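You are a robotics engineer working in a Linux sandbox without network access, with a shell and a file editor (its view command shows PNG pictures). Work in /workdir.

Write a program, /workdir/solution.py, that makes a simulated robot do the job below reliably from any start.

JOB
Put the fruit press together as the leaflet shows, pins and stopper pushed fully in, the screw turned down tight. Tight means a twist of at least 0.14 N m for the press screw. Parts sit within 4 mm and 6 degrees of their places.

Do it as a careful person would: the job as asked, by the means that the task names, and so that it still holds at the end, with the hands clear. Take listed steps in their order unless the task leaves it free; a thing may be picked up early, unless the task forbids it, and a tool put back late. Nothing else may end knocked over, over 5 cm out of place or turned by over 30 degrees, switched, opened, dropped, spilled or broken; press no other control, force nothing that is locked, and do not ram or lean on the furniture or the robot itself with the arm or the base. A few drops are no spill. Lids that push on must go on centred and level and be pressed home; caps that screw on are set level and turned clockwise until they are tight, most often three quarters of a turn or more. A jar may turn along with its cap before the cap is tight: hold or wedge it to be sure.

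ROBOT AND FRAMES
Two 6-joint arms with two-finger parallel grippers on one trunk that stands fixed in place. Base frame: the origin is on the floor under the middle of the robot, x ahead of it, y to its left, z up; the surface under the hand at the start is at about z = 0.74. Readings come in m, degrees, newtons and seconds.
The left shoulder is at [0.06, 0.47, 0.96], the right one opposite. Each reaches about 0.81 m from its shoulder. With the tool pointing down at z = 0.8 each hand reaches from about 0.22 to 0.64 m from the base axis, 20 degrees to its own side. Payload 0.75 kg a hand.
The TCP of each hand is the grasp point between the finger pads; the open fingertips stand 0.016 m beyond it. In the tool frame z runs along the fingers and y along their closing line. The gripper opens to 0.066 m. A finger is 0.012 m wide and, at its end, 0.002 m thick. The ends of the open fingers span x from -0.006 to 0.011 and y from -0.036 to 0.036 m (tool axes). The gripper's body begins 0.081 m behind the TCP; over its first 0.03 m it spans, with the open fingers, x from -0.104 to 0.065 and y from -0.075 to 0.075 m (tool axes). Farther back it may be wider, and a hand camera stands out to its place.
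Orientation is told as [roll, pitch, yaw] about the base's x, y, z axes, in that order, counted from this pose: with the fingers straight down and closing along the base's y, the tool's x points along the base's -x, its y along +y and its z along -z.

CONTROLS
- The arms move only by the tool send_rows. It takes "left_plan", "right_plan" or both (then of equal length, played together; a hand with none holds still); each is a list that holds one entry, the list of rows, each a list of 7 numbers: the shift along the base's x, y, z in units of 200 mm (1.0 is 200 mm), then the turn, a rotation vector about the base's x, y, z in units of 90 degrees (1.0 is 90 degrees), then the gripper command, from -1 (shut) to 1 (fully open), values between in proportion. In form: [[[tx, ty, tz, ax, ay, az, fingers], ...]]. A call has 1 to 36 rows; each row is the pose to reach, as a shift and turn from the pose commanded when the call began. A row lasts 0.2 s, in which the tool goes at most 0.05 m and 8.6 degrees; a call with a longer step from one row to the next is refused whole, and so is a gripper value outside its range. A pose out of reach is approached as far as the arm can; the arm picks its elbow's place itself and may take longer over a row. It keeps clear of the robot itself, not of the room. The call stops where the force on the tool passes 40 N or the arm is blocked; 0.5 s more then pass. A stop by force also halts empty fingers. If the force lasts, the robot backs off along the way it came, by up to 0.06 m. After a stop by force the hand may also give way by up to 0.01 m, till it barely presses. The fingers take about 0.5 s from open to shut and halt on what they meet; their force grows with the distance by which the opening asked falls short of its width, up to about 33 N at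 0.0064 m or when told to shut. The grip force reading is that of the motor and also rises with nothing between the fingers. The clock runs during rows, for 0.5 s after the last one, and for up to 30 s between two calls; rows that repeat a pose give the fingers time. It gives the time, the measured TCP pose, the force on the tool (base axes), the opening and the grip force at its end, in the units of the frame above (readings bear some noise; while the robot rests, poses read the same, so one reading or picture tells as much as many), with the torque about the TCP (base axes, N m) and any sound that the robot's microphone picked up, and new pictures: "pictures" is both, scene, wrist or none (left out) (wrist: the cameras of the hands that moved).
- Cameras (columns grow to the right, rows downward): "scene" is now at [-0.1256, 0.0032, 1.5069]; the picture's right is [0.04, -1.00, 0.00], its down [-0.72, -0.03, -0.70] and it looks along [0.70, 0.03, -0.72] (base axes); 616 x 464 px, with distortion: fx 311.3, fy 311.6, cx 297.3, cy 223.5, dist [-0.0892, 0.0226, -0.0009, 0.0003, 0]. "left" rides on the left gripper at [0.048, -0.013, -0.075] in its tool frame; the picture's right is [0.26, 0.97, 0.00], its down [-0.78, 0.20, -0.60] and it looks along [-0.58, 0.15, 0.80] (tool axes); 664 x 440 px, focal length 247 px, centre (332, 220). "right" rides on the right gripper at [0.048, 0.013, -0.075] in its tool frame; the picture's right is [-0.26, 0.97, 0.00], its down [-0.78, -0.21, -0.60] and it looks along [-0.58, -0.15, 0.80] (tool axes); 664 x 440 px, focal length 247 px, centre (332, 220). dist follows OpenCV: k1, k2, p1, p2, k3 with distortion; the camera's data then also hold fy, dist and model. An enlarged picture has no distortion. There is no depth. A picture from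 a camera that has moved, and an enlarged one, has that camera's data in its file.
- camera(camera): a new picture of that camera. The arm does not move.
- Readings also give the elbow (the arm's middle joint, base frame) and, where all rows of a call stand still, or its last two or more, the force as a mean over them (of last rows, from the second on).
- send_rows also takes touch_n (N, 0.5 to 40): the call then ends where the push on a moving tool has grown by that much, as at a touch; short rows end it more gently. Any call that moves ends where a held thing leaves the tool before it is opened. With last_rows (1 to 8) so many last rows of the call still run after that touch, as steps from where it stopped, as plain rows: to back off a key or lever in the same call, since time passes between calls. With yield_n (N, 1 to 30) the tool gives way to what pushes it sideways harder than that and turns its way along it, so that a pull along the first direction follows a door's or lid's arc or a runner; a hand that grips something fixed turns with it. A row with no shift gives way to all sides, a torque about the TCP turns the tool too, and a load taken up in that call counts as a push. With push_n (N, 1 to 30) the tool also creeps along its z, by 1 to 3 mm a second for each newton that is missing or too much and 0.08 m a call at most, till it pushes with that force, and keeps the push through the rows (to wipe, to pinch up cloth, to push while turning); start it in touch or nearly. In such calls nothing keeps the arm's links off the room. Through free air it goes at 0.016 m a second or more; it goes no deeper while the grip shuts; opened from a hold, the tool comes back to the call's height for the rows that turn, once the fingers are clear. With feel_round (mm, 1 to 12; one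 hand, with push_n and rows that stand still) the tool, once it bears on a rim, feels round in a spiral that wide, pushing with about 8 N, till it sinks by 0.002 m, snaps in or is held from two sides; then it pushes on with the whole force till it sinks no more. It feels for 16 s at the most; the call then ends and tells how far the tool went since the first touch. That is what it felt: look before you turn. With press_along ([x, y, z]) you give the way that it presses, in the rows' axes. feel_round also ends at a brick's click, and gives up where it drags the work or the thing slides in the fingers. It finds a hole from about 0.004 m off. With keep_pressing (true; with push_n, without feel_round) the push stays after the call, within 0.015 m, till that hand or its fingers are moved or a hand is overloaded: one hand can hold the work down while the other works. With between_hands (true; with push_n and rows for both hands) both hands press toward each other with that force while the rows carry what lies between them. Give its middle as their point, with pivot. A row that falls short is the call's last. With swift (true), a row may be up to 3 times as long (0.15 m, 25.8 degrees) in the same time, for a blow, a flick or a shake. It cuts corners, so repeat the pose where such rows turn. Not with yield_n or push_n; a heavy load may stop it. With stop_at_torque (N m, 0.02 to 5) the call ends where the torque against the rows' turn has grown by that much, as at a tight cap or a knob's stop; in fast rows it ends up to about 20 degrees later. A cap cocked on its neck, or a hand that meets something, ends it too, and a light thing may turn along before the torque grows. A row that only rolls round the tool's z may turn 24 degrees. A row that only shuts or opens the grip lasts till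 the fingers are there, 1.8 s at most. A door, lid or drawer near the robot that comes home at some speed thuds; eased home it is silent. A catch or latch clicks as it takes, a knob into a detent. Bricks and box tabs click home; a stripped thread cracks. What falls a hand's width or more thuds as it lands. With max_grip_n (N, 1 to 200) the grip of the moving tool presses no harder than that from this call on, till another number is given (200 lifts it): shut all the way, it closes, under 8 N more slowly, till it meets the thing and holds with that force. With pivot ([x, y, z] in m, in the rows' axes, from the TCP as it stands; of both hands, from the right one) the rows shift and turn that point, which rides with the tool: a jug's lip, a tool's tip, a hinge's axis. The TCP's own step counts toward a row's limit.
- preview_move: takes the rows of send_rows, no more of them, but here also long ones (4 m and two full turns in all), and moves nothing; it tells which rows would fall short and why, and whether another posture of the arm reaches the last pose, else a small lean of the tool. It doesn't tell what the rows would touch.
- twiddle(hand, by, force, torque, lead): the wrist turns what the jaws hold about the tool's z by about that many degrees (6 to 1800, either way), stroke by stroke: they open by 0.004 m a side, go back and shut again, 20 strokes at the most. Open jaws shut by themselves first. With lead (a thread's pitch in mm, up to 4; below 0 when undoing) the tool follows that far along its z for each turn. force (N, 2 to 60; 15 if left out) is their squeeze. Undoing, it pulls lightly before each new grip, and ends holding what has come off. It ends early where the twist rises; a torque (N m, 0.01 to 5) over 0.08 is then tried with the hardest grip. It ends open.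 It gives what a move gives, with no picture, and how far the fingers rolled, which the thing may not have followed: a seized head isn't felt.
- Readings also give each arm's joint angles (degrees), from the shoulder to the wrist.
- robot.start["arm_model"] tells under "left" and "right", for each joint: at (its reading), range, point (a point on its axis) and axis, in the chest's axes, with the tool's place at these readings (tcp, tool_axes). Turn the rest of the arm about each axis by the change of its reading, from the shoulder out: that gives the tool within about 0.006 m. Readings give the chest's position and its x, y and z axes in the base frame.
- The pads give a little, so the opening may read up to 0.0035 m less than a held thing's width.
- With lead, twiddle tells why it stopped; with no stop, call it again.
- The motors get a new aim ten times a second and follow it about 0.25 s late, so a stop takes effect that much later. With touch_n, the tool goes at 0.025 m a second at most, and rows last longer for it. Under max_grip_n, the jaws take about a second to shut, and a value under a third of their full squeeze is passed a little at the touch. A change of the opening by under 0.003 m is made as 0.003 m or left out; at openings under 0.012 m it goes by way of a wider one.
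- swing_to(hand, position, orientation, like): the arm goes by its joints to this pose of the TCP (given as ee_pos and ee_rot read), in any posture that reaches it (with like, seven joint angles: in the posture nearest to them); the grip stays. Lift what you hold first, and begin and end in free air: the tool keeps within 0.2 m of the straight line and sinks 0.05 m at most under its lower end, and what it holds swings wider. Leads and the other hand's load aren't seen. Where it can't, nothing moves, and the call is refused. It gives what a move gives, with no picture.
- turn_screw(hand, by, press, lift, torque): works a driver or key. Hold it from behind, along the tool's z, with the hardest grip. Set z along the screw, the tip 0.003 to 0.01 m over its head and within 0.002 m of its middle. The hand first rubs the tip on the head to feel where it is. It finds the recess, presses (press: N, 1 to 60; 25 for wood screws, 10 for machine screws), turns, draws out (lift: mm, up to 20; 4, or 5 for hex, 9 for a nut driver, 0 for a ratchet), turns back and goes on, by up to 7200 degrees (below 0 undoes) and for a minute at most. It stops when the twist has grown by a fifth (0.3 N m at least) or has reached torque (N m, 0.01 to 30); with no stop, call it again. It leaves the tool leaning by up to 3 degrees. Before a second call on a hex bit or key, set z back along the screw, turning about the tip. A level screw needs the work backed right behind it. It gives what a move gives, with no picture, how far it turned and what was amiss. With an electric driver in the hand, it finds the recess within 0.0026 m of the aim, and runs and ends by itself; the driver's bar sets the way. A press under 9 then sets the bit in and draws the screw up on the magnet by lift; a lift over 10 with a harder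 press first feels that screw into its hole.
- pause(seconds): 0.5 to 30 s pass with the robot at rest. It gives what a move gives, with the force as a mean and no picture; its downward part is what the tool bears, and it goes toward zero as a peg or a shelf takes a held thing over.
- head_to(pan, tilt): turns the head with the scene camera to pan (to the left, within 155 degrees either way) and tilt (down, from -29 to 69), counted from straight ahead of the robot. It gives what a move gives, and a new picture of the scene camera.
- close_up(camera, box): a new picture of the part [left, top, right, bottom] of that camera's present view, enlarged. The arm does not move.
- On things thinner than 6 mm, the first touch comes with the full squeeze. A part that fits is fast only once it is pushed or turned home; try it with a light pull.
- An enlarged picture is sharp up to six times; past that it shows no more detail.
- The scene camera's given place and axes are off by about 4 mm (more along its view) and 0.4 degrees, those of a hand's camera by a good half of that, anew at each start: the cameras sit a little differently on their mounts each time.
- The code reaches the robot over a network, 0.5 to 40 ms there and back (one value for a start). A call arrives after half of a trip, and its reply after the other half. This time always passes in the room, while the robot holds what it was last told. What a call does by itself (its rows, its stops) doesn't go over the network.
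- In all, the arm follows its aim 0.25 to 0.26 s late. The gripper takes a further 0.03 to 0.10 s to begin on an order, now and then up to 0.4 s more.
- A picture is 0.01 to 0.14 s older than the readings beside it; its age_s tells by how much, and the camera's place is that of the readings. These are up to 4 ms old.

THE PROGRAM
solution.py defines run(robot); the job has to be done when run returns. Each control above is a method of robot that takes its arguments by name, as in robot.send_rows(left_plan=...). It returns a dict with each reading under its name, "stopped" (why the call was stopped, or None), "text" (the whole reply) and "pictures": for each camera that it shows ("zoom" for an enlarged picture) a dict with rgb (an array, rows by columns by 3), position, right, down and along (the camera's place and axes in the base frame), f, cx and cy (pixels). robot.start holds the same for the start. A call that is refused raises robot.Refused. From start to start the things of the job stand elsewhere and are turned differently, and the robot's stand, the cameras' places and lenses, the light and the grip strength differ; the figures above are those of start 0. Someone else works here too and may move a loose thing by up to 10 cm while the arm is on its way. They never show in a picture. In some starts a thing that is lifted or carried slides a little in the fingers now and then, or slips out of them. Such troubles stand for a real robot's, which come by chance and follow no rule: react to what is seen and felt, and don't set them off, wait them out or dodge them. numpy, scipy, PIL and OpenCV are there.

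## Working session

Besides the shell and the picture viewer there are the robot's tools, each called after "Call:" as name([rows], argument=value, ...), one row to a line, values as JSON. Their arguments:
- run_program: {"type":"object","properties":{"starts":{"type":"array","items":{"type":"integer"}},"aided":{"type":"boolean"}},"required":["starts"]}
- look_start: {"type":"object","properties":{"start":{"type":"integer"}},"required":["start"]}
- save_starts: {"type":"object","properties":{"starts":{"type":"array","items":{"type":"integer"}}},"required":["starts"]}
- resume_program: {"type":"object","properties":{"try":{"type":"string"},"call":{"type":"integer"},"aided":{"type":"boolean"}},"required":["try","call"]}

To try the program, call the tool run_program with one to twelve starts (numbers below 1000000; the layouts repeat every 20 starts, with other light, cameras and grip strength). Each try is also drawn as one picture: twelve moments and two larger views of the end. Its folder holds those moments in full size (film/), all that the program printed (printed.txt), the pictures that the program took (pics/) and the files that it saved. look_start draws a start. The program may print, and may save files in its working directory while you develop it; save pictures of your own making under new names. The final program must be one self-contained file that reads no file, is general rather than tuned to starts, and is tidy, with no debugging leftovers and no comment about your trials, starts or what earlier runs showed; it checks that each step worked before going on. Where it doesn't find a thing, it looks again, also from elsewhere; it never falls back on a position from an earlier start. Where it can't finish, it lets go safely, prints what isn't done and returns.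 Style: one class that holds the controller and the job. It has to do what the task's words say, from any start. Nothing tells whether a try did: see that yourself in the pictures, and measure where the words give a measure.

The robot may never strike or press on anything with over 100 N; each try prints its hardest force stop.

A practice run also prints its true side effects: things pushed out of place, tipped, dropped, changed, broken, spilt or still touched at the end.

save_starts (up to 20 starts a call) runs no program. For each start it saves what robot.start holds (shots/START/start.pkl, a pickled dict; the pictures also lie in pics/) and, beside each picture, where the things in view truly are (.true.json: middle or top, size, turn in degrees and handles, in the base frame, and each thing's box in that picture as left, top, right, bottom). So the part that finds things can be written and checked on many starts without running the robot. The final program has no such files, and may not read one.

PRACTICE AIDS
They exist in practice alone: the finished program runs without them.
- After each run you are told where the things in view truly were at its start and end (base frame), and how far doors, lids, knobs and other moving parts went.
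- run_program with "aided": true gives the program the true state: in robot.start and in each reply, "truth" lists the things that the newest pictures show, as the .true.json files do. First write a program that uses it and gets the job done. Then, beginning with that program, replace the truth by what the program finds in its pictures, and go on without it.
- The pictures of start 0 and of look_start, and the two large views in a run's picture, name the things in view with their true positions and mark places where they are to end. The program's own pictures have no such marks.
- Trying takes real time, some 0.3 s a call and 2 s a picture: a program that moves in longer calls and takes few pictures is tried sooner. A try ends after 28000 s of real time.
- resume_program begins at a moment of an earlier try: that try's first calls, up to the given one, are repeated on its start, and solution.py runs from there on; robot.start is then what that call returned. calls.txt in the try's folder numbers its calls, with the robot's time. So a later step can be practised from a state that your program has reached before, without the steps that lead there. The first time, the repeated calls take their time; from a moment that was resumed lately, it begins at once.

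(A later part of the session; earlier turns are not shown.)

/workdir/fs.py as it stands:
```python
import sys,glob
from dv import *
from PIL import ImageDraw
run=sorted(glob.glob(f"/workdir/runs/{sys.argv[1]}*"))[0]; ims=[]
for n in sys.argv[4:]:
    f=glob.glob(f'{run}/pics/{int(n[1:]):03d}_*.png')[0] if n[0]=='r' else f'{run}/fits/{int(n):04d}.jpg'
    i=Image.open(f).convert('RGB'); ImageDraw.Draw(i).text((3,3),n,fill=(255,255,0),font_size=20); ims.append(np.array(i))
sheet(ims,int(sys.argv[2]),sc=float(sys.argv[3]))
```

View /workdir/tmp/m.png

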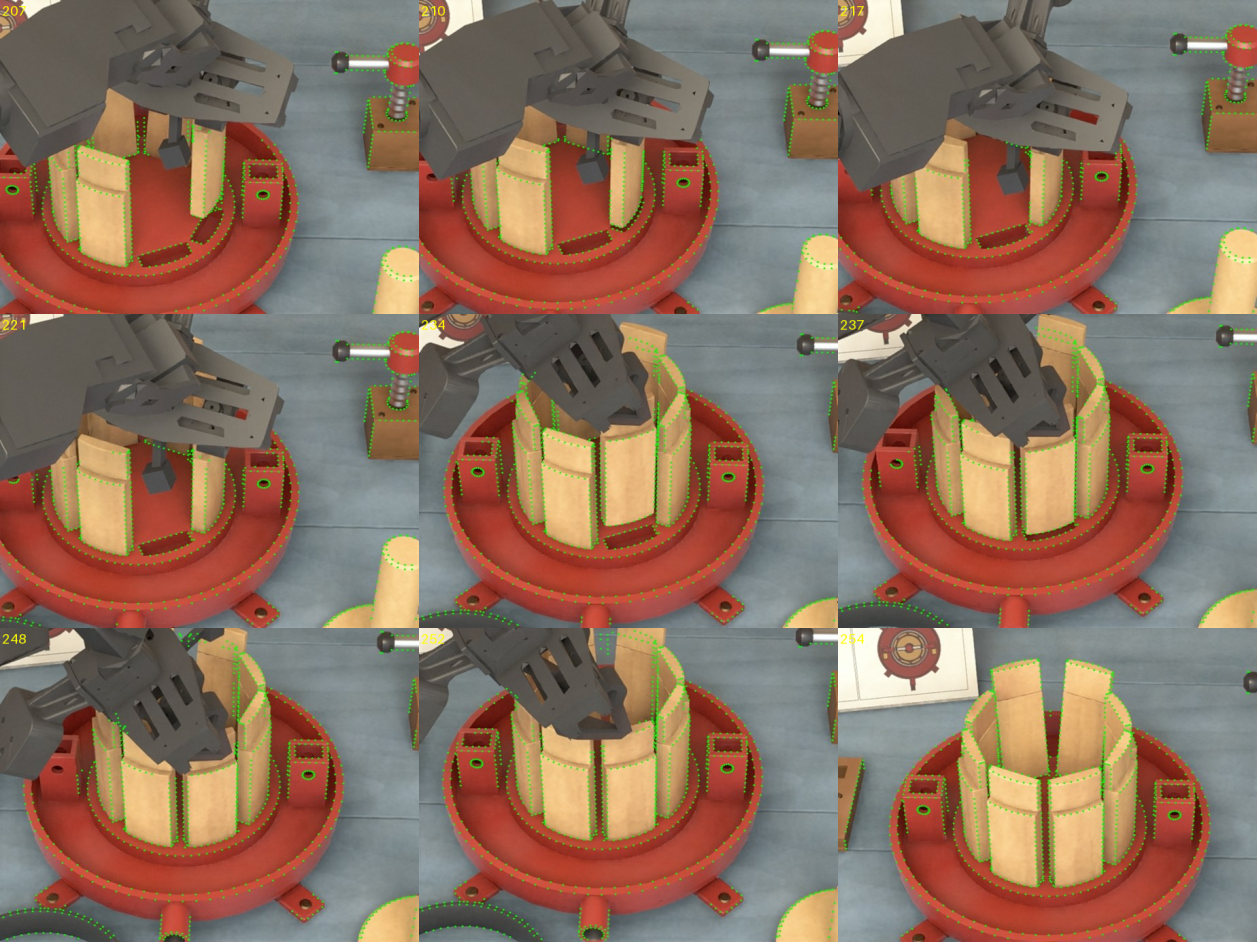

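```bash
cd /workdir && sed -n '/MARK stave 5/,/MARK stave 6/p' runs/036_start25/printed.txt | cut -c1-150; python fs.py 036_start25 3 0.68 159 162 166 169 170 186 189 190 193 194 ; 
```

```text
== MARK stave 5 146 t 264.4
146 >> stave 7 left 7.059 [-10.78   0.   122.47] [ 0.77  0.   -0.64] 1.5
149   sight stave 7 all 0.85 part 0.95/85 hand [-0.9 -0.6 -0.3 -0.1  0.  -0. ] part [ 0.1 -0.1 -0.   0.1 -0.1 -0.1] w 52.1
154   sight stave 7 all 0.84 part 0.88/90 hand [-0.3 -0.3 -0.4 -0.1 -0.1  0.2] part [-0.  -0.   0.1  0.2 -0.3 -0.2] w 37.9
154 leave 4.22 0.004
157   sight stave 7 all 0.83 part 0.93/89 hand [ 1.9 -1.  -0.6  0.2  0.  -0. ] part [ 1.9 -0.7 -0.5  0.1 -0.2  0.1] w 37.9
160   sight stave 7 all 0.85 part 0.94/86 hand [ 0.5 -0.1  0.2 -0.1  0.1 -0.1] part [ 1.5 -0.5  0.3 -0.2 -0.5  0.1] w 37.9
163 settled False [ 0.2 -0.7  6.7  0.1 -0.3 -0.3]
164 pressed [-0.5  0.7 -4.9  0.   0.1 -0.1]
166   sight stave 7 all 0.86 part 0.93/79 hand [ 0.2 -0.1 -0.2  0.1  0.1  0.1] part [ 0.3 -0.3 -0.2 -0.2 -0.1  0.1] w 37.9
166 in 4.0 [-0.2  0.4 -5.2 -0.1  0.  -0. ]
170 << seat stave 7 share 0.92 short 0.0 aside 0.1 lean 0.2
== MARK stave 7 170 t 299.9
170 >> stave 6 left 7.547 [-10.78   0.   122.47] [ 0.77  0.   -0.64] 1.5
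173   sight stave 6 all 0.91 part 0.93/91 hand [-1.5 -0.5 -0.4 -0.2  0.1  0. ] part [-0.1  0.1 -0.2 -0.   0.3  0. ] w 51.8
179   sight stave 6 all 0.92 part 0.92/83 hand [-0.9 -0.3 -0.5 -0.1  0.   0. ] part [ 1.   0.5  1.3  0.4 -0.3  0. ] w 37.9
179 leave 6.754 0.004
182   sight stave 6 all 0.79 part 0.89/106 hand [ 1.4 -0.2  0.1  0.2  0.   0. ] part [ 0.7  0.7  0.3  0.1  0.  -0.5] w 37.9
185   sight stave 6 all 0.78 part 0.89/104 hand [ 0.7 -0.4 -0.1  0.1  0.  -0.1] part [ 0.5 -0.1 -0.1  0.1  0.  -0.2] w 37.9
187 settled True [-0.2  0.3  4.9 -0.3 -0.2  0.2]
188 pressed [-0.2  0.4 -8.   0.1  0.3  0.1]
190   sight stave 6 all 0.80 part 0.91/99 hand [ 0.  -0.2 -0.1 -0.  -0.  -0. ] part [-0.2  0.1 -0.2  0.1  0.1 -0.1] w 37.9
190 in 4.0 [-0.4  0.5 -8.2  0.2  0.4  0. ]
194 << seat stave 6 share 0.83 short -0.2 aside 0.4 lean 0.3
== MARK stave 6 194 t 334.3Traceback (most recent call last):
  File "/workdir/fs.py", line 7, in <module>
    i=Image.open(f).convert('RGB'); ImageDraw.Draw(i).text((3,3),n,fill=(255,255,0),font_size=20); ims.append(np.array(i))
      ~~~~~~~~~~^^^
    fp = builtins.open(filename, "rb")
FileNotFoundError: [Errno 2] No such file or directory: '/workdir/runs/036_start25/fits/0162.jpg'
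```

```bash
cd /workdir; ls; wc -l src/*.py; cat build.sh
```

```text
__pycache__
build.sh
dv.py
ex_core.py
fs.py
g3.py
g5.py
g_base.py
geo.py
harness.py
mont.py
old
p1.py
p2.py
p3.py
p4.py
pics
press.py
runs
shots
solution.py
src
st.py
start0
tmp
util.py
  494 src/a_geometry.py
  242 src/b_vision.py
   68 src/c_search.py
  272 src/d_motion.py
   60 src/e_survey.py
  280 src/f_handling.py
  246 src/g_job.py
 1662 total
cat src/*.py > press.py
```

```bash
cd /workdir; cat src/a_geometry.py
```

```text
"""Put the fruit press together with two soft arms.

Every thing is known by its shape. Its place, and the true place of each hand, is found by fitting
the edges of these shapes to the pictures. Poses are 4 x 4 matrices in the base frame, in metres.
"""
from itertools import product
from types import SimpleNamespace as Record

import cv2
import numpy as np
from scipy.optimize import linear_sum_assignment
from scipy.spatial.transform import Rotation

MM = 0.001
TABLE = 0.74
UP = np.array([0.0, 0.0, 1.0])
STILL = np.zeros(3)


# ---------------------------------------------------------------- poses

def turn(axis, degrees):
    """The rotation matrix about the axis 'x', 'y' or 'z'."""
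    c, s = np.cos(np.radians(degrees)), np.sin(np.radians(degrees))
    return np.array({'x': [[1, 0, 0], [0, c, -s], [0, s, c]],
                     'y': [[c, 0, s], [0, 1, 0], [-s, 0, c]],
                     'z': [[c, -s, 0], [s, c, 0], [0, 0, 1]]}[axis])


def pose_of(position, axes):
    pose = np.eye(4)
    pose[:3, :3], pose[:3, 3] = axes, position
    return pose


def at(x=0, y=0, z=0, yaw=0, pitch=0, roll=0):
    """A pose given in millimetres and degrees."""
    return pose_of(np.array([x, y, z]) * MM, turn('z', yaw) @ turn('y', pitch) @ turn('x', roll))


def inverse(pose):
    return pose_of(-pose[:3, 3] @ pose[:3, :3], pose[:3, :3].T)


def carry(pose, points):
    """Points of a body in the frame in which its pose (or each of a stack of poses) is given."""
    return points @ np.swapaxes(pose[..., :3, :3], -1, -2) + pose[..., None, :3, 3]


def shifted(pose, shift):
    return pose_of(pose[:3, 3] + shift, pose[:3, :3])


def twisted(pose, twist):
    """The pose shifted by twist[:3] and turned about its own origin by twist[3:], in base axes."""
    return pose_of(pose[:3, 3] + twist[:3], Rotation.from_rotvec(twist[3:]).as_matrix() @ pose[:3, :3])


def twist_between(start, end):
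    rotation = Rotation.from_matrix(end[:3, :3] @ start[:3, :3].T).as_rotvec()
    return np.r_[end[:3, 3] - start[:3, 3], rotation]


def gap(start, end):
    """How far two poses are apart, in millimetres and degrees."""
    twist = twist_between(start, end)
    return np.linalg.norm(twist[:3]) / MM, np.degrees(np.linalg.norm(twist[3:]))


def spread(shift, angle, axes=np.eye(3)):
    """The twists by which a pose is uncertain, as columns; given in millimetres and degrees."""
    sizes = np.r_[np.broadcast_to(shift, 3) * MM, np.radians(np.broadcast_to(angle, 3))]
    return (np.kron(np.eye(2), axes) * sizes)[:, sizes > 0]


def unit(vector):
    return np.asarray(vector) / np.linalg.norm(vector)


def bearing(vector):
    return np.degrees(np.arctan2(vector[1], vector[0]))


def wrapped(degrees, period=360):
    return (degrees + period / 2) % period - period / 2


# ---------------------------------------------------------------- arms

SIDE = {'left': 1, 'right': -1}
OTHER = {'left': 'right', 'right': 'left'}
SHOULDER = {hand: np.array([0.06, 0.47 * side, 0.96]) for hand, side in SIDE.items()}
JOINT_SIGNS = {hand: np.array([-side, 1, 1, -side, 1, -side]) for hand, side in SIDE.items()}
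UPPER_ARM, FOREARM, WRIST = np.array([0.0595, 0, 0.3]), 0.3, 0.1997
FINGERS_DOWN = np.diag([-1.0, 1.0, -1.0])
STIFFNESS = np.array([160, 170, 300, 42, 70, 14])
JOINT_RANGE = np.array([(-170, -100, 16, -171, 4, -172), (170, 67, 170, 171, 122, 172)])
OPEN = 0.066


def tool_axes(heading, tilt, roll=0):
    """The tool, tilted from straight down toward a heading; at a roll of zero its camera is underneath."""
    return turn('z', heading) @ turn('y', -tilt) @ FINGERS_DOWN @ turn('z', roll)


def links(hand, joints):
    """The frames of the six links and of the tool, for joint angles in degrees."""
    upper = turn('z', joints[0]) @ turn('y', joints[1])
    fore = upper @ turn('y', joints[2] - 90)
    rolled = fore @ turn('x', joints[3])
    bent = rolled @ turn('y', joints[4])
    tool = bent @ turn('x', joints[5]) @ turn('y', 90)
    elbow = SHOULDER[hand] + upper @ UPPER_ARM
    wrist = elbow + FOREARM * fore[:, 0]
    return Record(tool=pose_of(wrist + WRIST * tool[:, 2], tool), upper=pose_of(SHOULDER[hand], upper),
                  fore=pose_of(elbow, fore), pivots=np.array([SHOULDER[hand]] * 2 + [elbow] + [wrist] * 3),
                  axes=np.array([UP, upper[:, 1], upper[:, 1], fore[:, 0], rolled[:, 1], tool[:, 2]]))


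def jacobian(arm, point=None):
    """The twist of the tool, or of a point that rides on it, for a turn of one degree in each joint."""
    point = arm.tool[:3, 3] if point is None else point
    return np.radians(np.c_[np.cross(arm.axes, point - arm.pivots), arm.axes].T)


def solve_arm(hand, pose):
    """The joint angles for a pose of the tool, the wrist always bent the same way; None if it is out of reach."""
    wrist = pose[:3, 3] - WRIST * pose[:3, 2] - SHOULDER[hand]
    upper, span = np.linalg.norm(UPPER_ARM), np.linalg.norm(wrist)
    if not 0.2 < span < upper + FOREARM - 0.001:
        return None
    crook = np.degrees(np.arctan2(UPPER_ARM[0], UPPER_ARM[2]))
    rise = np.arcsin(wrist[2] / span) + np.arccos((span ** 2 + upper ** 2 - FOREARM ** 2) / (2 * upper * span))
    bend = np.arccos((span ** 2 - upper ** 2 - FOREARM ** 2) / (2 * upper * FOREARM))
    waist, shoulder, elbow = bearing(wrist), 90 - crook - np.degrees(rise), np.degrees(bend) + crook
    rest = (turn('z', waist) @ turn('y', shoulder + elbow - 90)).T @ pose[:3, :3] @ turn('y', -90)
    roll, pitch, spin = np.degrees([np.arctan2(rest[1, 0], -rest[2, 0]), np.arccos(np.clip(rest[0, 0], -1, 1)),
                                    np.arctan2(rest[0, 1], rest[0, 2])])
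    joints = np.array([waist, shoulder, elbow, roll, pitch, spin])
    return joints if (np.clip(joints, *JOINT_RANGE) == joints).all() else None


def joint_give(arm, force, point):
    """By how many degrees each joint gives way to a force at a point."""
    return np.degrees(np.cross(arm.axes, point - arm.pivots) @ force / STIFFNESS)


def joint_play(arm, weight=0.0):
    """By how many degrees each joint sags under the arm and its load, and by how many friction holds it back."""
    tool = arm.tool[:3, :3] * 0.1
    levers = np.array([arm.pivots[2] - arm.pivots[1], arm.pivots[3] - arm.pivots[2], tool[:, 2], tool[:, 0]])
    softness = np.array([[0, 0, 0, 0], [3.57, 2.41, 1.9, -0.6], [0, 1.1, 1.2, -0.4],
                         [0, 0, 4.3, -1.2], [0, 0, 1.9, -1.3], [0, 0, 0, -1.3]])
    sag = (arm.axes * (softness @ np.cross(levers, -UP))).sum(axis=1) + joint_give(arm, -weight * UP, arm.tool[:3, 3])
    return sag, np.array([0.16, 0.53 + 0.5 * abs(sag[1]), 0.43, 0.18, 0.24, 0.16])


# ---------------------------------------------------------------- shapes, in millimetres

def lines(corners, closed=False):
    """Straight edges from corner to corner."""
    corners = np.array(corners, float) * MM
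    features = []
    for a, b in zip(corners, np.roll(corners, -1, axis=0)[:None if closed else -1]):
        count = int(np.clip(np.linalg.norm(b - a) / 0.005, 3, 16))
        share = 0.05 + 0.9 * (np.arange(count)[:, None] + 0.5) / count
        features.append(('edge', np.eye(4), (a + share * (b - a), np.tile((b - a) / count, (count, 1)))))
    return features


def ring(radius, z, half_angle=180):
    """A round edge about the z axis, or the part of it that lies about the x axis."""
    count = int(np.clip(radius * half_angle / 130, 16 if half_angle == 180 else 7, 80))
    step = np.radians(2 * half_angle / count)
    angle = (np.arange(count) + 0.5 - count / 2) * step
    radial = radius * MM * np.c_[np.cos(angle), np.sin(angle), 0 * angle]
    return [('edge', np.eye(4), (radial + z * MM * UP, step * np.cross(UP, radial)))]


def frame(half_x, half_y, z):
    return lines([(-half_x, -half_y, z), (half_x, -half_y, z), (half_x, half_y, z), (-half_x, half_y, z)], True)


def barrel(radius, low, high):
    """The outline of a round body about the z axis."""
    return [('barrel', np.eye(4), np.array([radius, low, high]) * MM)]


def tube(radius, low, high, bore=-1000):
    """Round matter about the z axis."""
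    return [('solid', at(z=(low + high) / 2), np.r_[np.array([radius, radius, (high - low) / 2, bore]) * MM, 1])]


def block(x, y, z):
    """Matter that fills three ranges."""
    ranges = np.array([x, y, z], float)
    return [('solid', at(*ranges.mean(axis=1)), np.r_[np.ptp(ranges, axis=1) / 2 * MM, -1, 0])]


def box(half_x, half_y, low, high):
    posts = [lines([(x, y, low), (x, y, high)])[0] for x in (-half_x, half_x) for y in (-half_y, half_y)]
    return block((-half_x, half_x), (-half_y, half_y), (low, high)) + frame(half_x, half_y, high) + posts


def rod(radius, low, high):
    return tube(radius, low, high) + barrel(radius, low, high)


def placed(pose, features):
    return [(kind, pose @ own, data) for kind, own, data in features]


def shape(colour, features):
    """Gather features into arrays: edges, outlines, solids, points on the solids and points within them."""
    edges = [(carry(pose, data[0]), data[1] @ pose[:3, :3].T) for kind, pose, data in features if kind == 'edge']
    solids = [(pose, data) for kind, pose, data in features if kind == 'solid']
    skin, core = [], []
    for pose, (x, y, z, bore, is_round) in solids:
        ticks = [np.linspace(-half, half, int(half / 0.007) + 2) for half in (x, y, z)]
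        if is_round:
            angle = np.linspace(0, 2 * np.pi, int(x / 0.002) + 6, endpoint=False)
            skin.append(carry(pose, np.array([(x * np.cos(a), x * np.sin(a), h) for a in angle for h in ticks[2]])))
        else:
            grid = np.stack(np.meshgrid(*ticks), axis=-1).reshape(-1, 3)
            skin.append(carry(pose, grid[(abs(abs(grid) - (x, y, z)) < 1e-9).sum(axis=1) >= 2]))
        reach = (x + bore) / 2 / x if bore > 0 else 0.6
        star = np.array([(1, 0, 0.6), (-1, 0, 0.6), (0, 1, -0.6), (0, -1, -0.6)]) * (reach * x, reach * y, z)
        core.append(carry(pose, star))
    return Record(colour=colour, barrels=[(pose, data) for kind, pose, data in features if kind == 'barrel'],
                  points=np.concatenate([edge[0] for edge in edges] + [np.zeros((0, 3))]),
                  steps=np.concatenate([edge[1] for edge in edges] + [np.zeros((0, 3))]),
                  frames=np.array([pose for pose, _ in solids]), sizes=np.array([size for _, size in solids]),
                  skin=np.concatenate(skin), core=np.concatenate(core))


PLATFORM, SLOT_FLOOR, SOCKET_TOP, SOCKET_FLOOR = 36.1, 24.1, 74, 24
STAVE_RADIUS, STAVE_SHOULDER, STAVE_TOP = 60.8, 87.8, 115
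CAP_TOP, BAR_HEIGHT, FINGERTIP = 179, 98, np.array([3.6, 0, 15.3])
LEAD, CRANK, TIGHTENING_FORCE = 0.008, 0.04, 10
SPOUT = at(-152.9, 0, 32.2, pitch=90)
PIN_HOLES = [at(-12.5, y, 60.4, pitch=90) for y in (-98, 98)]
POCKETS = [at(x, y, 4) for x in (-30, 30) for y in (96, 32, -32, -96)]
PIN_SEATS = [at(-20.6, y, 21, pitch=90) for y in (42, 0, -42)]


def base_shape():
    parts = tube(126.7, 0, 44.1, 120.6) + ring(126.7, 44.1) + ring(120.6, 44.1) + tube(121, 0, 22)
    parts += tube(76.9, 22, PLATFORM, 68.5) + tube(53.2, 22, PLATFORM) + ring(76.9, PLATFORM)
    slot = lines([(x, y, PLATFORM) for x, y in ((65.4, -20.15), (53.25, -20.15), (53.25, 20.15), (65.4, 20.15))])
    for k in range(8):
        parts += placed(at(yaw=22.5 + 45 * k), slot + ring(68.5, PLATFORM, 15))
    for y, hole in zip((-98, 98), PIN_HOLES):
        parts += placed(at(y=y), box(12.5, 14.9, 30, SOCKET_TOP) + frame(7.7, 10.8, SOCKET_TOP))
        parts += placed(hole, ring(4.6, 0))
    parts += placed(SPOUT, rod(10.4, 0, 24) + ring(10.4, 0) + ring(7.6, 0))
    foot = lines([(130, -11.6, 5.2), (146.1, -11.6, 5.2), (146.1, 11.6, 5.2), (130, 11.6, 5.2)])
    for k in range(4):
        parts += placed(at(yaw=45 + 90 * k), foot + block((126, 146), (-11.6, 11.6), (0, 5.2)))
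    return shape('red', parts)


def stave_shape():
    """A stave stands on its origin; x is the way that its round face looks."""
    parts = []
    for radius, low, high in ((67.6, 0, STAVE_SHOULDER), (62.5, STAVE_SHOULDER, STAVE_TOP)):
        side = np.sqrt(radius ** 2 - 19.4 ** 2)
        outline = [(side, -19.4), (54, -19.4), (54, 19.4), (side, 19.4)]
        parts += block((54, side), (-19.4, 19.4), (low, high)) + block((side, radius - 0.7), (-10, 10), (low, high))
        for x, y in outline:
            parts += lines([(x, y, low), (x, y, high)])
        parts += ring(radius, high, 16)
        if low == 0:
            parts += lines([(x, y, 0) for x, y in outline]) + ring(radius, 0, 16)
        else:
            parts += lines([(x, y, high) for x, y in outline])
    return shape('warm', placed(at(-STAVE_RADIUS), parts))


def hoop_shape(colour, outer, inner, height):
    rims = ring(outer, height) + ring(inner, height) + ring(outer, 0) + ring(inner, 0)
    return shape(colour, tube(outer, 0, height, inner) + barrel(outer, 0, height) + rims)


def yoke_shape():
    """The yoke stands on its origin, its legs on the x axis."""
    half = placed(at(98), box(9.7, 6.95, 0, 182)[:1] + frame(9.7, 6.95, 0))
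    half += block((18, 80), (-6.95, 6.95), (200.6, 222.2))
    half += placed(at(87.5, 0, 201.4, pitch=45), block((-17, 17), (-6.95, 6.95), (-11, 11)))
    for y in (-6.95, 6.95):
        half += lines([(107.7, y, 0), (107.7, y, 202.1), (82.2, y, 222.2), (19, y, 222.2)])
        half += lines([(88.3, y, 0), (88.3, y, 180.7), (72.2, y, 200.6), (19, y, 200.6)])
    nut = rod(18, 198.7, 224.6) + ring(18, 198.7) + ring(18, 224.6) + ring(10, 224.6)
    return shape('red', half + placed(at(yaw=180), half) + nut)


def screw_shape():
    """The screw stands on its tip, its bar along the y axis."""
    hub = rod(15, 86, 107) + ring(15, 86) + ring(15, 107) + ring(12, 110)
    arm = placed(at(z=98, roll=90), rod(5.9, 15, 50) + tube(8.3, 50, 63) + barrel(8.6, 54.5, 57.5))
    return shape('any', hub + rod(7.6, 0, 86) + arm + placed(at(yaw=180), arm))


def pin_shape(shank):
    """A pin or the stopper: its origin is the end of its head, z the way that it is pushed."""
    head = rod(9, 2, 23) + ring(7, 0) + ring(9, 2) + ring(9, 23)
    return shape('warm', head + rod(shank, 23, 47))


def cradle_shape():
    parts = box(27.2, 64.6, 0, 5.2)
    for y in (42, 0, -42):
        parts += block((-25, 12), (y - 5, y + 5), (5, 12))
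    return shape('warm', parts)


def finger_shape(side):
    """A finger in the tool frame of a shut gripper."""
    def edge(*corners):
        return lines([(x, side * y, z) for x, y, z in corners])

    parts = edge((8, -0.1, 15.2), (-0.9, -0.1, 15.3), (-24.1, 6.3, -49.3))
    parts += edge((8.9, 2.8, 14.7), (16.1, 17.5, -20.5))
    for x, y, z in (((-3, 9), (0, 4), (8, 15.5)), ((-7, 11), (1, 8), (-3, 8)), ((-12, 14), (2, 14), (-17, -3)),
                    ((-18, 18), (3, 22), (-34, -17)), ((-25, 28), (5, 38), (-81, -34))):
        parts += block(x, sorted(side * value for value in y), z)
    form = shape('any', parts)
    blade = [(x, side * y, 15.5 - back) for back in (0, 3, 6, 10, 14, 19, 25, 32, 40, 48, 56)
             for x in np.linspace(-1.5 - 0.36 * back, 9 + 0.2 * back, 3 + back // 18)
             for y in np.linspace(0.05 * back, 2.8 + 0.42 * back, 2 + back // 24)]
    form.skin = np.r_[np.array(blade) * MM, form.skin[form.skin[:, 2] < -0.04]]
    return form


def hand_shape(side):
    parts = block((-28, 28), (-75, 75), (-108, -81)) + block((-28, 28), (-32, 32), (-215, -108))
    parts += block((-104, -58), (-23, 23), (-128, -81)) + block((-58, -28), (-20, 20), (-135, -105))
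    parts += block((43, 66), sorted((-3 * side, -27 * side)), (-97, -73))
    return shape('any', parts)


SHAPES = {
    'base': base_shape(),
    'rack': shape('warm', box(47.8, 127.9, 0, 15.6)),
    'leaflet': shape('any', block((125, 300), (-110, 300), (0, 280))),
    'stand': shape('warm', box(121.7, 19.9, 0, 45.8)),
    'block': shape('warm', box(21.8, 21.8, 0, 46.1) + ring(8.5, 46.1)),
    'cradle': cradle_shape(),
    'stave': stave_shape(),
    'wide hoop': hoop_shape('any', 72.3, 69.6, 26),
    'narrow hoop': hoop_shape('any', 67.9, 64.9, 16),
    'plunger': shape('warm', rod(52.1, 1, 14.1) + ring(52.1, 14.1) + ring(50.1, 16.1) + ring(52.1, 1)
                     + rod(15, 14.1, 133) + ring(15, 133) + ring(13, 135)),
    'cap': shape('warm', rod(19.6, 0, 20) + ring(19.6, 20) + ring(19.6, 0)),
    'yoke': yoke_shape(),
    'screw': screw_shape(),
    'pin': pin_shape(3.85),
    'stopper': pin_shape(5.9),
    'upper arm': shape('any', block((-25, 70), (-30, 30), (0, 330))),
    'forearm': shape('any', block((-20, 320), (-32, 32), (-28, 28))),
}


def grasps(width, opening, place, headings, tilts, bother=0.0, reach=0, rolls=(0, 180)):
    """Poses of the tool on a part; the place lies so far beyond the tool's point, toward the fingertips."""
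    return [Record(pose=pose_of(np.array(place) * MM, tool_axes(heading, tilt, roll)) @ at(-reach / 3, 0, -reach),
                   width=width * MM, opening=opening * MM, bother=bother + 0.3 * (roll == 180))
            for heading in headings for tilt in tilts for roll in rolls]


SLANTS = range(10, 71, 10)
GRASPS = {
    'stave': grasps(8.5, 26, (-2.5, 0, 108), (90, -90), SLANTS) + grasps(8.5, 26, (-2.5, 0, 112), (90, -90), SLANTS, 0.5)
    + grasps(38.8, 52, (-4, 0, 104), (0,), range(40, 81, 10), 0.2)
    + grasps(38.8, 52, (-4, 0, 107), (0,), range(40, 81, 10), 0.5, 5)
    + grasps(38.8, 52, (-2.5, 0, 108.5), (0,), range(40, 71, 10), 1, 12)
    + grasps(38.8, 52, (-2.5, 0, 109), (0,), range(40, 71, 10), 1.5, 15),
    'wide hoop': grasps(2.7, 26, (71, 0, 22), (90, -90), SLANTS[:4], reach=10),
    'narrow hoop': grasps(3, 26, (66.4, 0, 12.5), (90, -90), SLANTS[:4], reach=10),
    'plunger': grasps(30, 56, (0, 0, 124), (0,), SLANTS),
    'cap': grasps(39.2, 60, (0, 0, 13), (0,), SLANTS, reach=7),
    'yoke': grasps(25.9, 52, (0, 0, 211.6), range(45, 136, 10), (90,), rolls=(90, -90)),
    'screw': grasps(30, 54, (0, 0, 97), (80, 90, 100), range(50, 91, 10))
    + grasps(15.2, 36, (0, 0, 73), range(-40, 41, 10), range(65, 91, 5), 0.5, 5),
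    'pin': grasps(18, 38, (0, 0, 11), (0,), range(150, 59, -10), reach=7)
    + grasps(18, 38, (0, 0, 11), (0,), range(150, 59, -10), 0.5, 11),
}
GRASPS['stopper'] = GRASPS['pin']
TURNS = {kind: range(0, 360, 15) for kind in GRASPS} | {'stave': (0,), 'yoke': (0, 180), 'screw': (0, 180)}
WEIGHTS = {'stave': 0.3, 'wide hoop': 1.2, 'narrow hoop': 0.7, 'plunger': 1.0, 'yoke': 2.6, 'screw': 1.2}


LOOSENESS = {'pin': (1.2, (3, 3, 0)), 'stopper': (1.2, (3, 3, 0)),
             'stave': ((0.8, 0.6, 0.5), (0.8, 3, 1)), 'yoke': ((0.8, 0.8, 0.7), (1, 0.3, 0.3)),
             'screw': ((1, 1, 1.5), (1, 1, 8)), 'plunger': ((1.3, 1.3, 0.5), (0.4, 0.4, 0))}
LYING = [at(z=9, yaw=yaw, pitch=90) for yaw in range(0, 360, 15)]
STANCES = {'pin': LYING, 'stopper': LYING}


def seat(pose, depth, least, play, axis=-UP, lead=0, most=None, turns=None, snug=''):
    """A place for a part, and how it goes in along the axis, in millimetres.

    Depths count from the mouth, where the part begins to have so little play: that of the place, and the least and
    most for letting go. Before the mouth it may have to be led in over some way. The fingers may brush things of
    the snug kind.
    """
    most = min(depth, least + 12) if most is None else most
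    return Record(pose=pose, axis=axis, depth=depth * MM, least=least * MM, most=most * MM, play=play * MM,
                  lead=lead * MM, turns=turns, snug=snug)


def kind_of(name):
    return name.rstrip(' 0123456789')


def distances(points, frames, sizes):
    """The distance of each point from each solid, below zero within it."""
    local = abs(np.einsum('nmi,mij->nmj', points[:, None] - frames[:, :3, 3], frames[:, :3, :3], optimize=True))
    over = local - sizes[:, :3]
    radius, is_round = np.hypot(local[..., 0], local[..., 1]), sizes[:, 4] > 0
    over[..., 0] = np.where(is_round, np.maximum(radius - sizes[:, 0], sizes[:, 3] - radius), over[..., 0])
    over[..., 1] = np.where(is_round, -1, over[..., 1])
    return np.linalg.norm(np.maximum(over, 0), axis=2) + np.minimum(over.max(axis=2), 0)


def hidden(points, eye, frames, sizes):
    """Which points a solid hides from the eye."""
    rays = eye - points
    way = rays / np.linalg.norm(rays, axis=1)[:, None]
    centres = frames[:, :3, 3] - eye
    ray, solid = np.nonzero((centres ** 2).sum(axis=1) - (way @ centres.T) ** 2 < (sizes[:, :3] ** 2).sum(axis=1))
    start = np.einsum('ni,nij->nj', points[ray] - frames[solid, :3, 3], frames[solid, :3, :3])
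    step = np.einsum('ni,nij->nj', rays[ray], frames[solid, :3, :3]) + 1e-12
    size = sizes[solid] - np.array([1, 1, 1, -1, 0]) * 0.3 * MM
    walls = np.array([(-size[:, :3] - start) / step, (size[:, :3] - start) / step])
    enter, leave = np.maximum(walls.min(axis=0).max(axis=1), 0), np.minimum(walls.max(axis=0).min(axis=1), 1)
    pace = (step[:, :2] ** 2).sum(axis=1)
    nearest = -(start[:, :2] * step[:, :2]).sum(axis=1) / pace
    miss = ((start[:, :2] + nearest[:, None] * step[:, :2]) ** 2).sum(axis=1)
    outer, inner = (np.sqrt(np.maximum(np.maximum(radius, 0) ** 2 - miss, 0) / pace) for radius in size[:, [0, 3]].T)
    enter = np.where(size[:, 4] > 0, np.maximum(enter, nearest - outer), enter)
    leave = np.where(size[:, 4] > 0, np.minimum(leave, nearest + outer), leave)
    in_bore = (enter >= nearest - inner) & (leave <= nearest + inner)
    return np.isin(np.arange(len(points)), ray[(leave > enter) & ~in_bore])


# ---------------------------------------------------------------- pictures

def colour_masks(rgb):
    """Where a picture is red, and where it has the colour of wood or brass."""
    red, green, blue = np.log(cv2.blur(rgb, (3, 3)) + 6.0).transpose(2, 0, 1)
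    return {'red': (red - green > 0.62) & (green - blue < 0.45), 'any': np.ones(red.shape, bool),
            'warm': (red - blue > 0.25) & (green - blue > 0.16) & (red - green < 0.3 + (green - blue))}


def edge_distances(rgb, gate):
    """For eight directions, the distance of each pixel from an edge of that direction within the gate."""
    smooth = cv2.GaussianBlur(16 * np.sqrt(rgb.astype(np.float32)), (0, 0), 1.0)
    across, down = (cv2.Sobel(smooth, -1, *order) for order in ((1, 0), (0, 1)))
    best = (across ** 2 + down ** 2).argmax(axis=2)[..., None]
    across, down = (np.take_along_axis(slope, best, 2)[..., 0] for slope in (across, down))
    edges = cv2.Canny((4 * across).astype(np.int16), (4 * down).astype(np.int16), 45, 80, L2gradient=True)
    rows, columns = np.nonzero((edges > 0) & gate)
    direction = np.arctan2(down[rows, columns], across[rows, columns]) * 8 / np.pi
    maps = []
    for k in range(8):
        free = np.ones(edges.shape, np.uint8)
        chosen = abs(wrapped(direction - k, 8)) < 0.9
        free[rows[chosen], columns[chosen]] = 0
        maps.append(np.minimum(cv2.distanceTransform(free, cv2.DIST_L2, 3), 99))
    return np.array(maps)


def pixels(image, where):
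    """The values of an image at the nearest pixels."""
    column, row = (np.clip(where[..., k] + 0.5, 0, image.shape[1 - k] - 1).astype(int) for k in (0, 1))
    return image[row, column]


def nearest_edges(image, gate, where, normals, radius):
    """How far along each normal the likeliest edge lies, and how strong it is."""
    offsets = np.arange(-radius - 1, radius + 1.01, 0.5)
    scan = where[:, None] + offsets[:, None] * normals[:, None]
    profile = 0
    for aside in (-1.5, 0, 1.5):
        line = (scan + aside * normals[:, None, ::-1] * (1, -1)).astype(np.float32)
        profile = profile + cv2.remap(image, line[..., 0], line[..., 1], cv2.INTER_LINEAR) / 3
    slope = np.linalg.norm(profile[:, 2:] - profile[:, :-2], axis=2)
    before, middle, after = slope[:, :-2], slope[:, 1:-1], slope[:, 2:]
    peaks = (middle >= before) & (middle > after) & (middle > 2.5) & pixels(gate, scan[:, 2:-2])
    merit = peaks * np.sqrt(np.minimum(middle, 30)) * np.exp(-1.4 * (offsets[2:-2] / radius) ** 2)
    best = np.arange(len(where)), merit.argmax(axis=1)
    fine = 0.25 * (before - after)[best] / np.minimum((before - 2 * middle + after)[best], -1e-6)
    return offsets[2:-2][best[1]] + np.clip(fine, -0.3, 0.3), middle[best] * peaks[best]
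```

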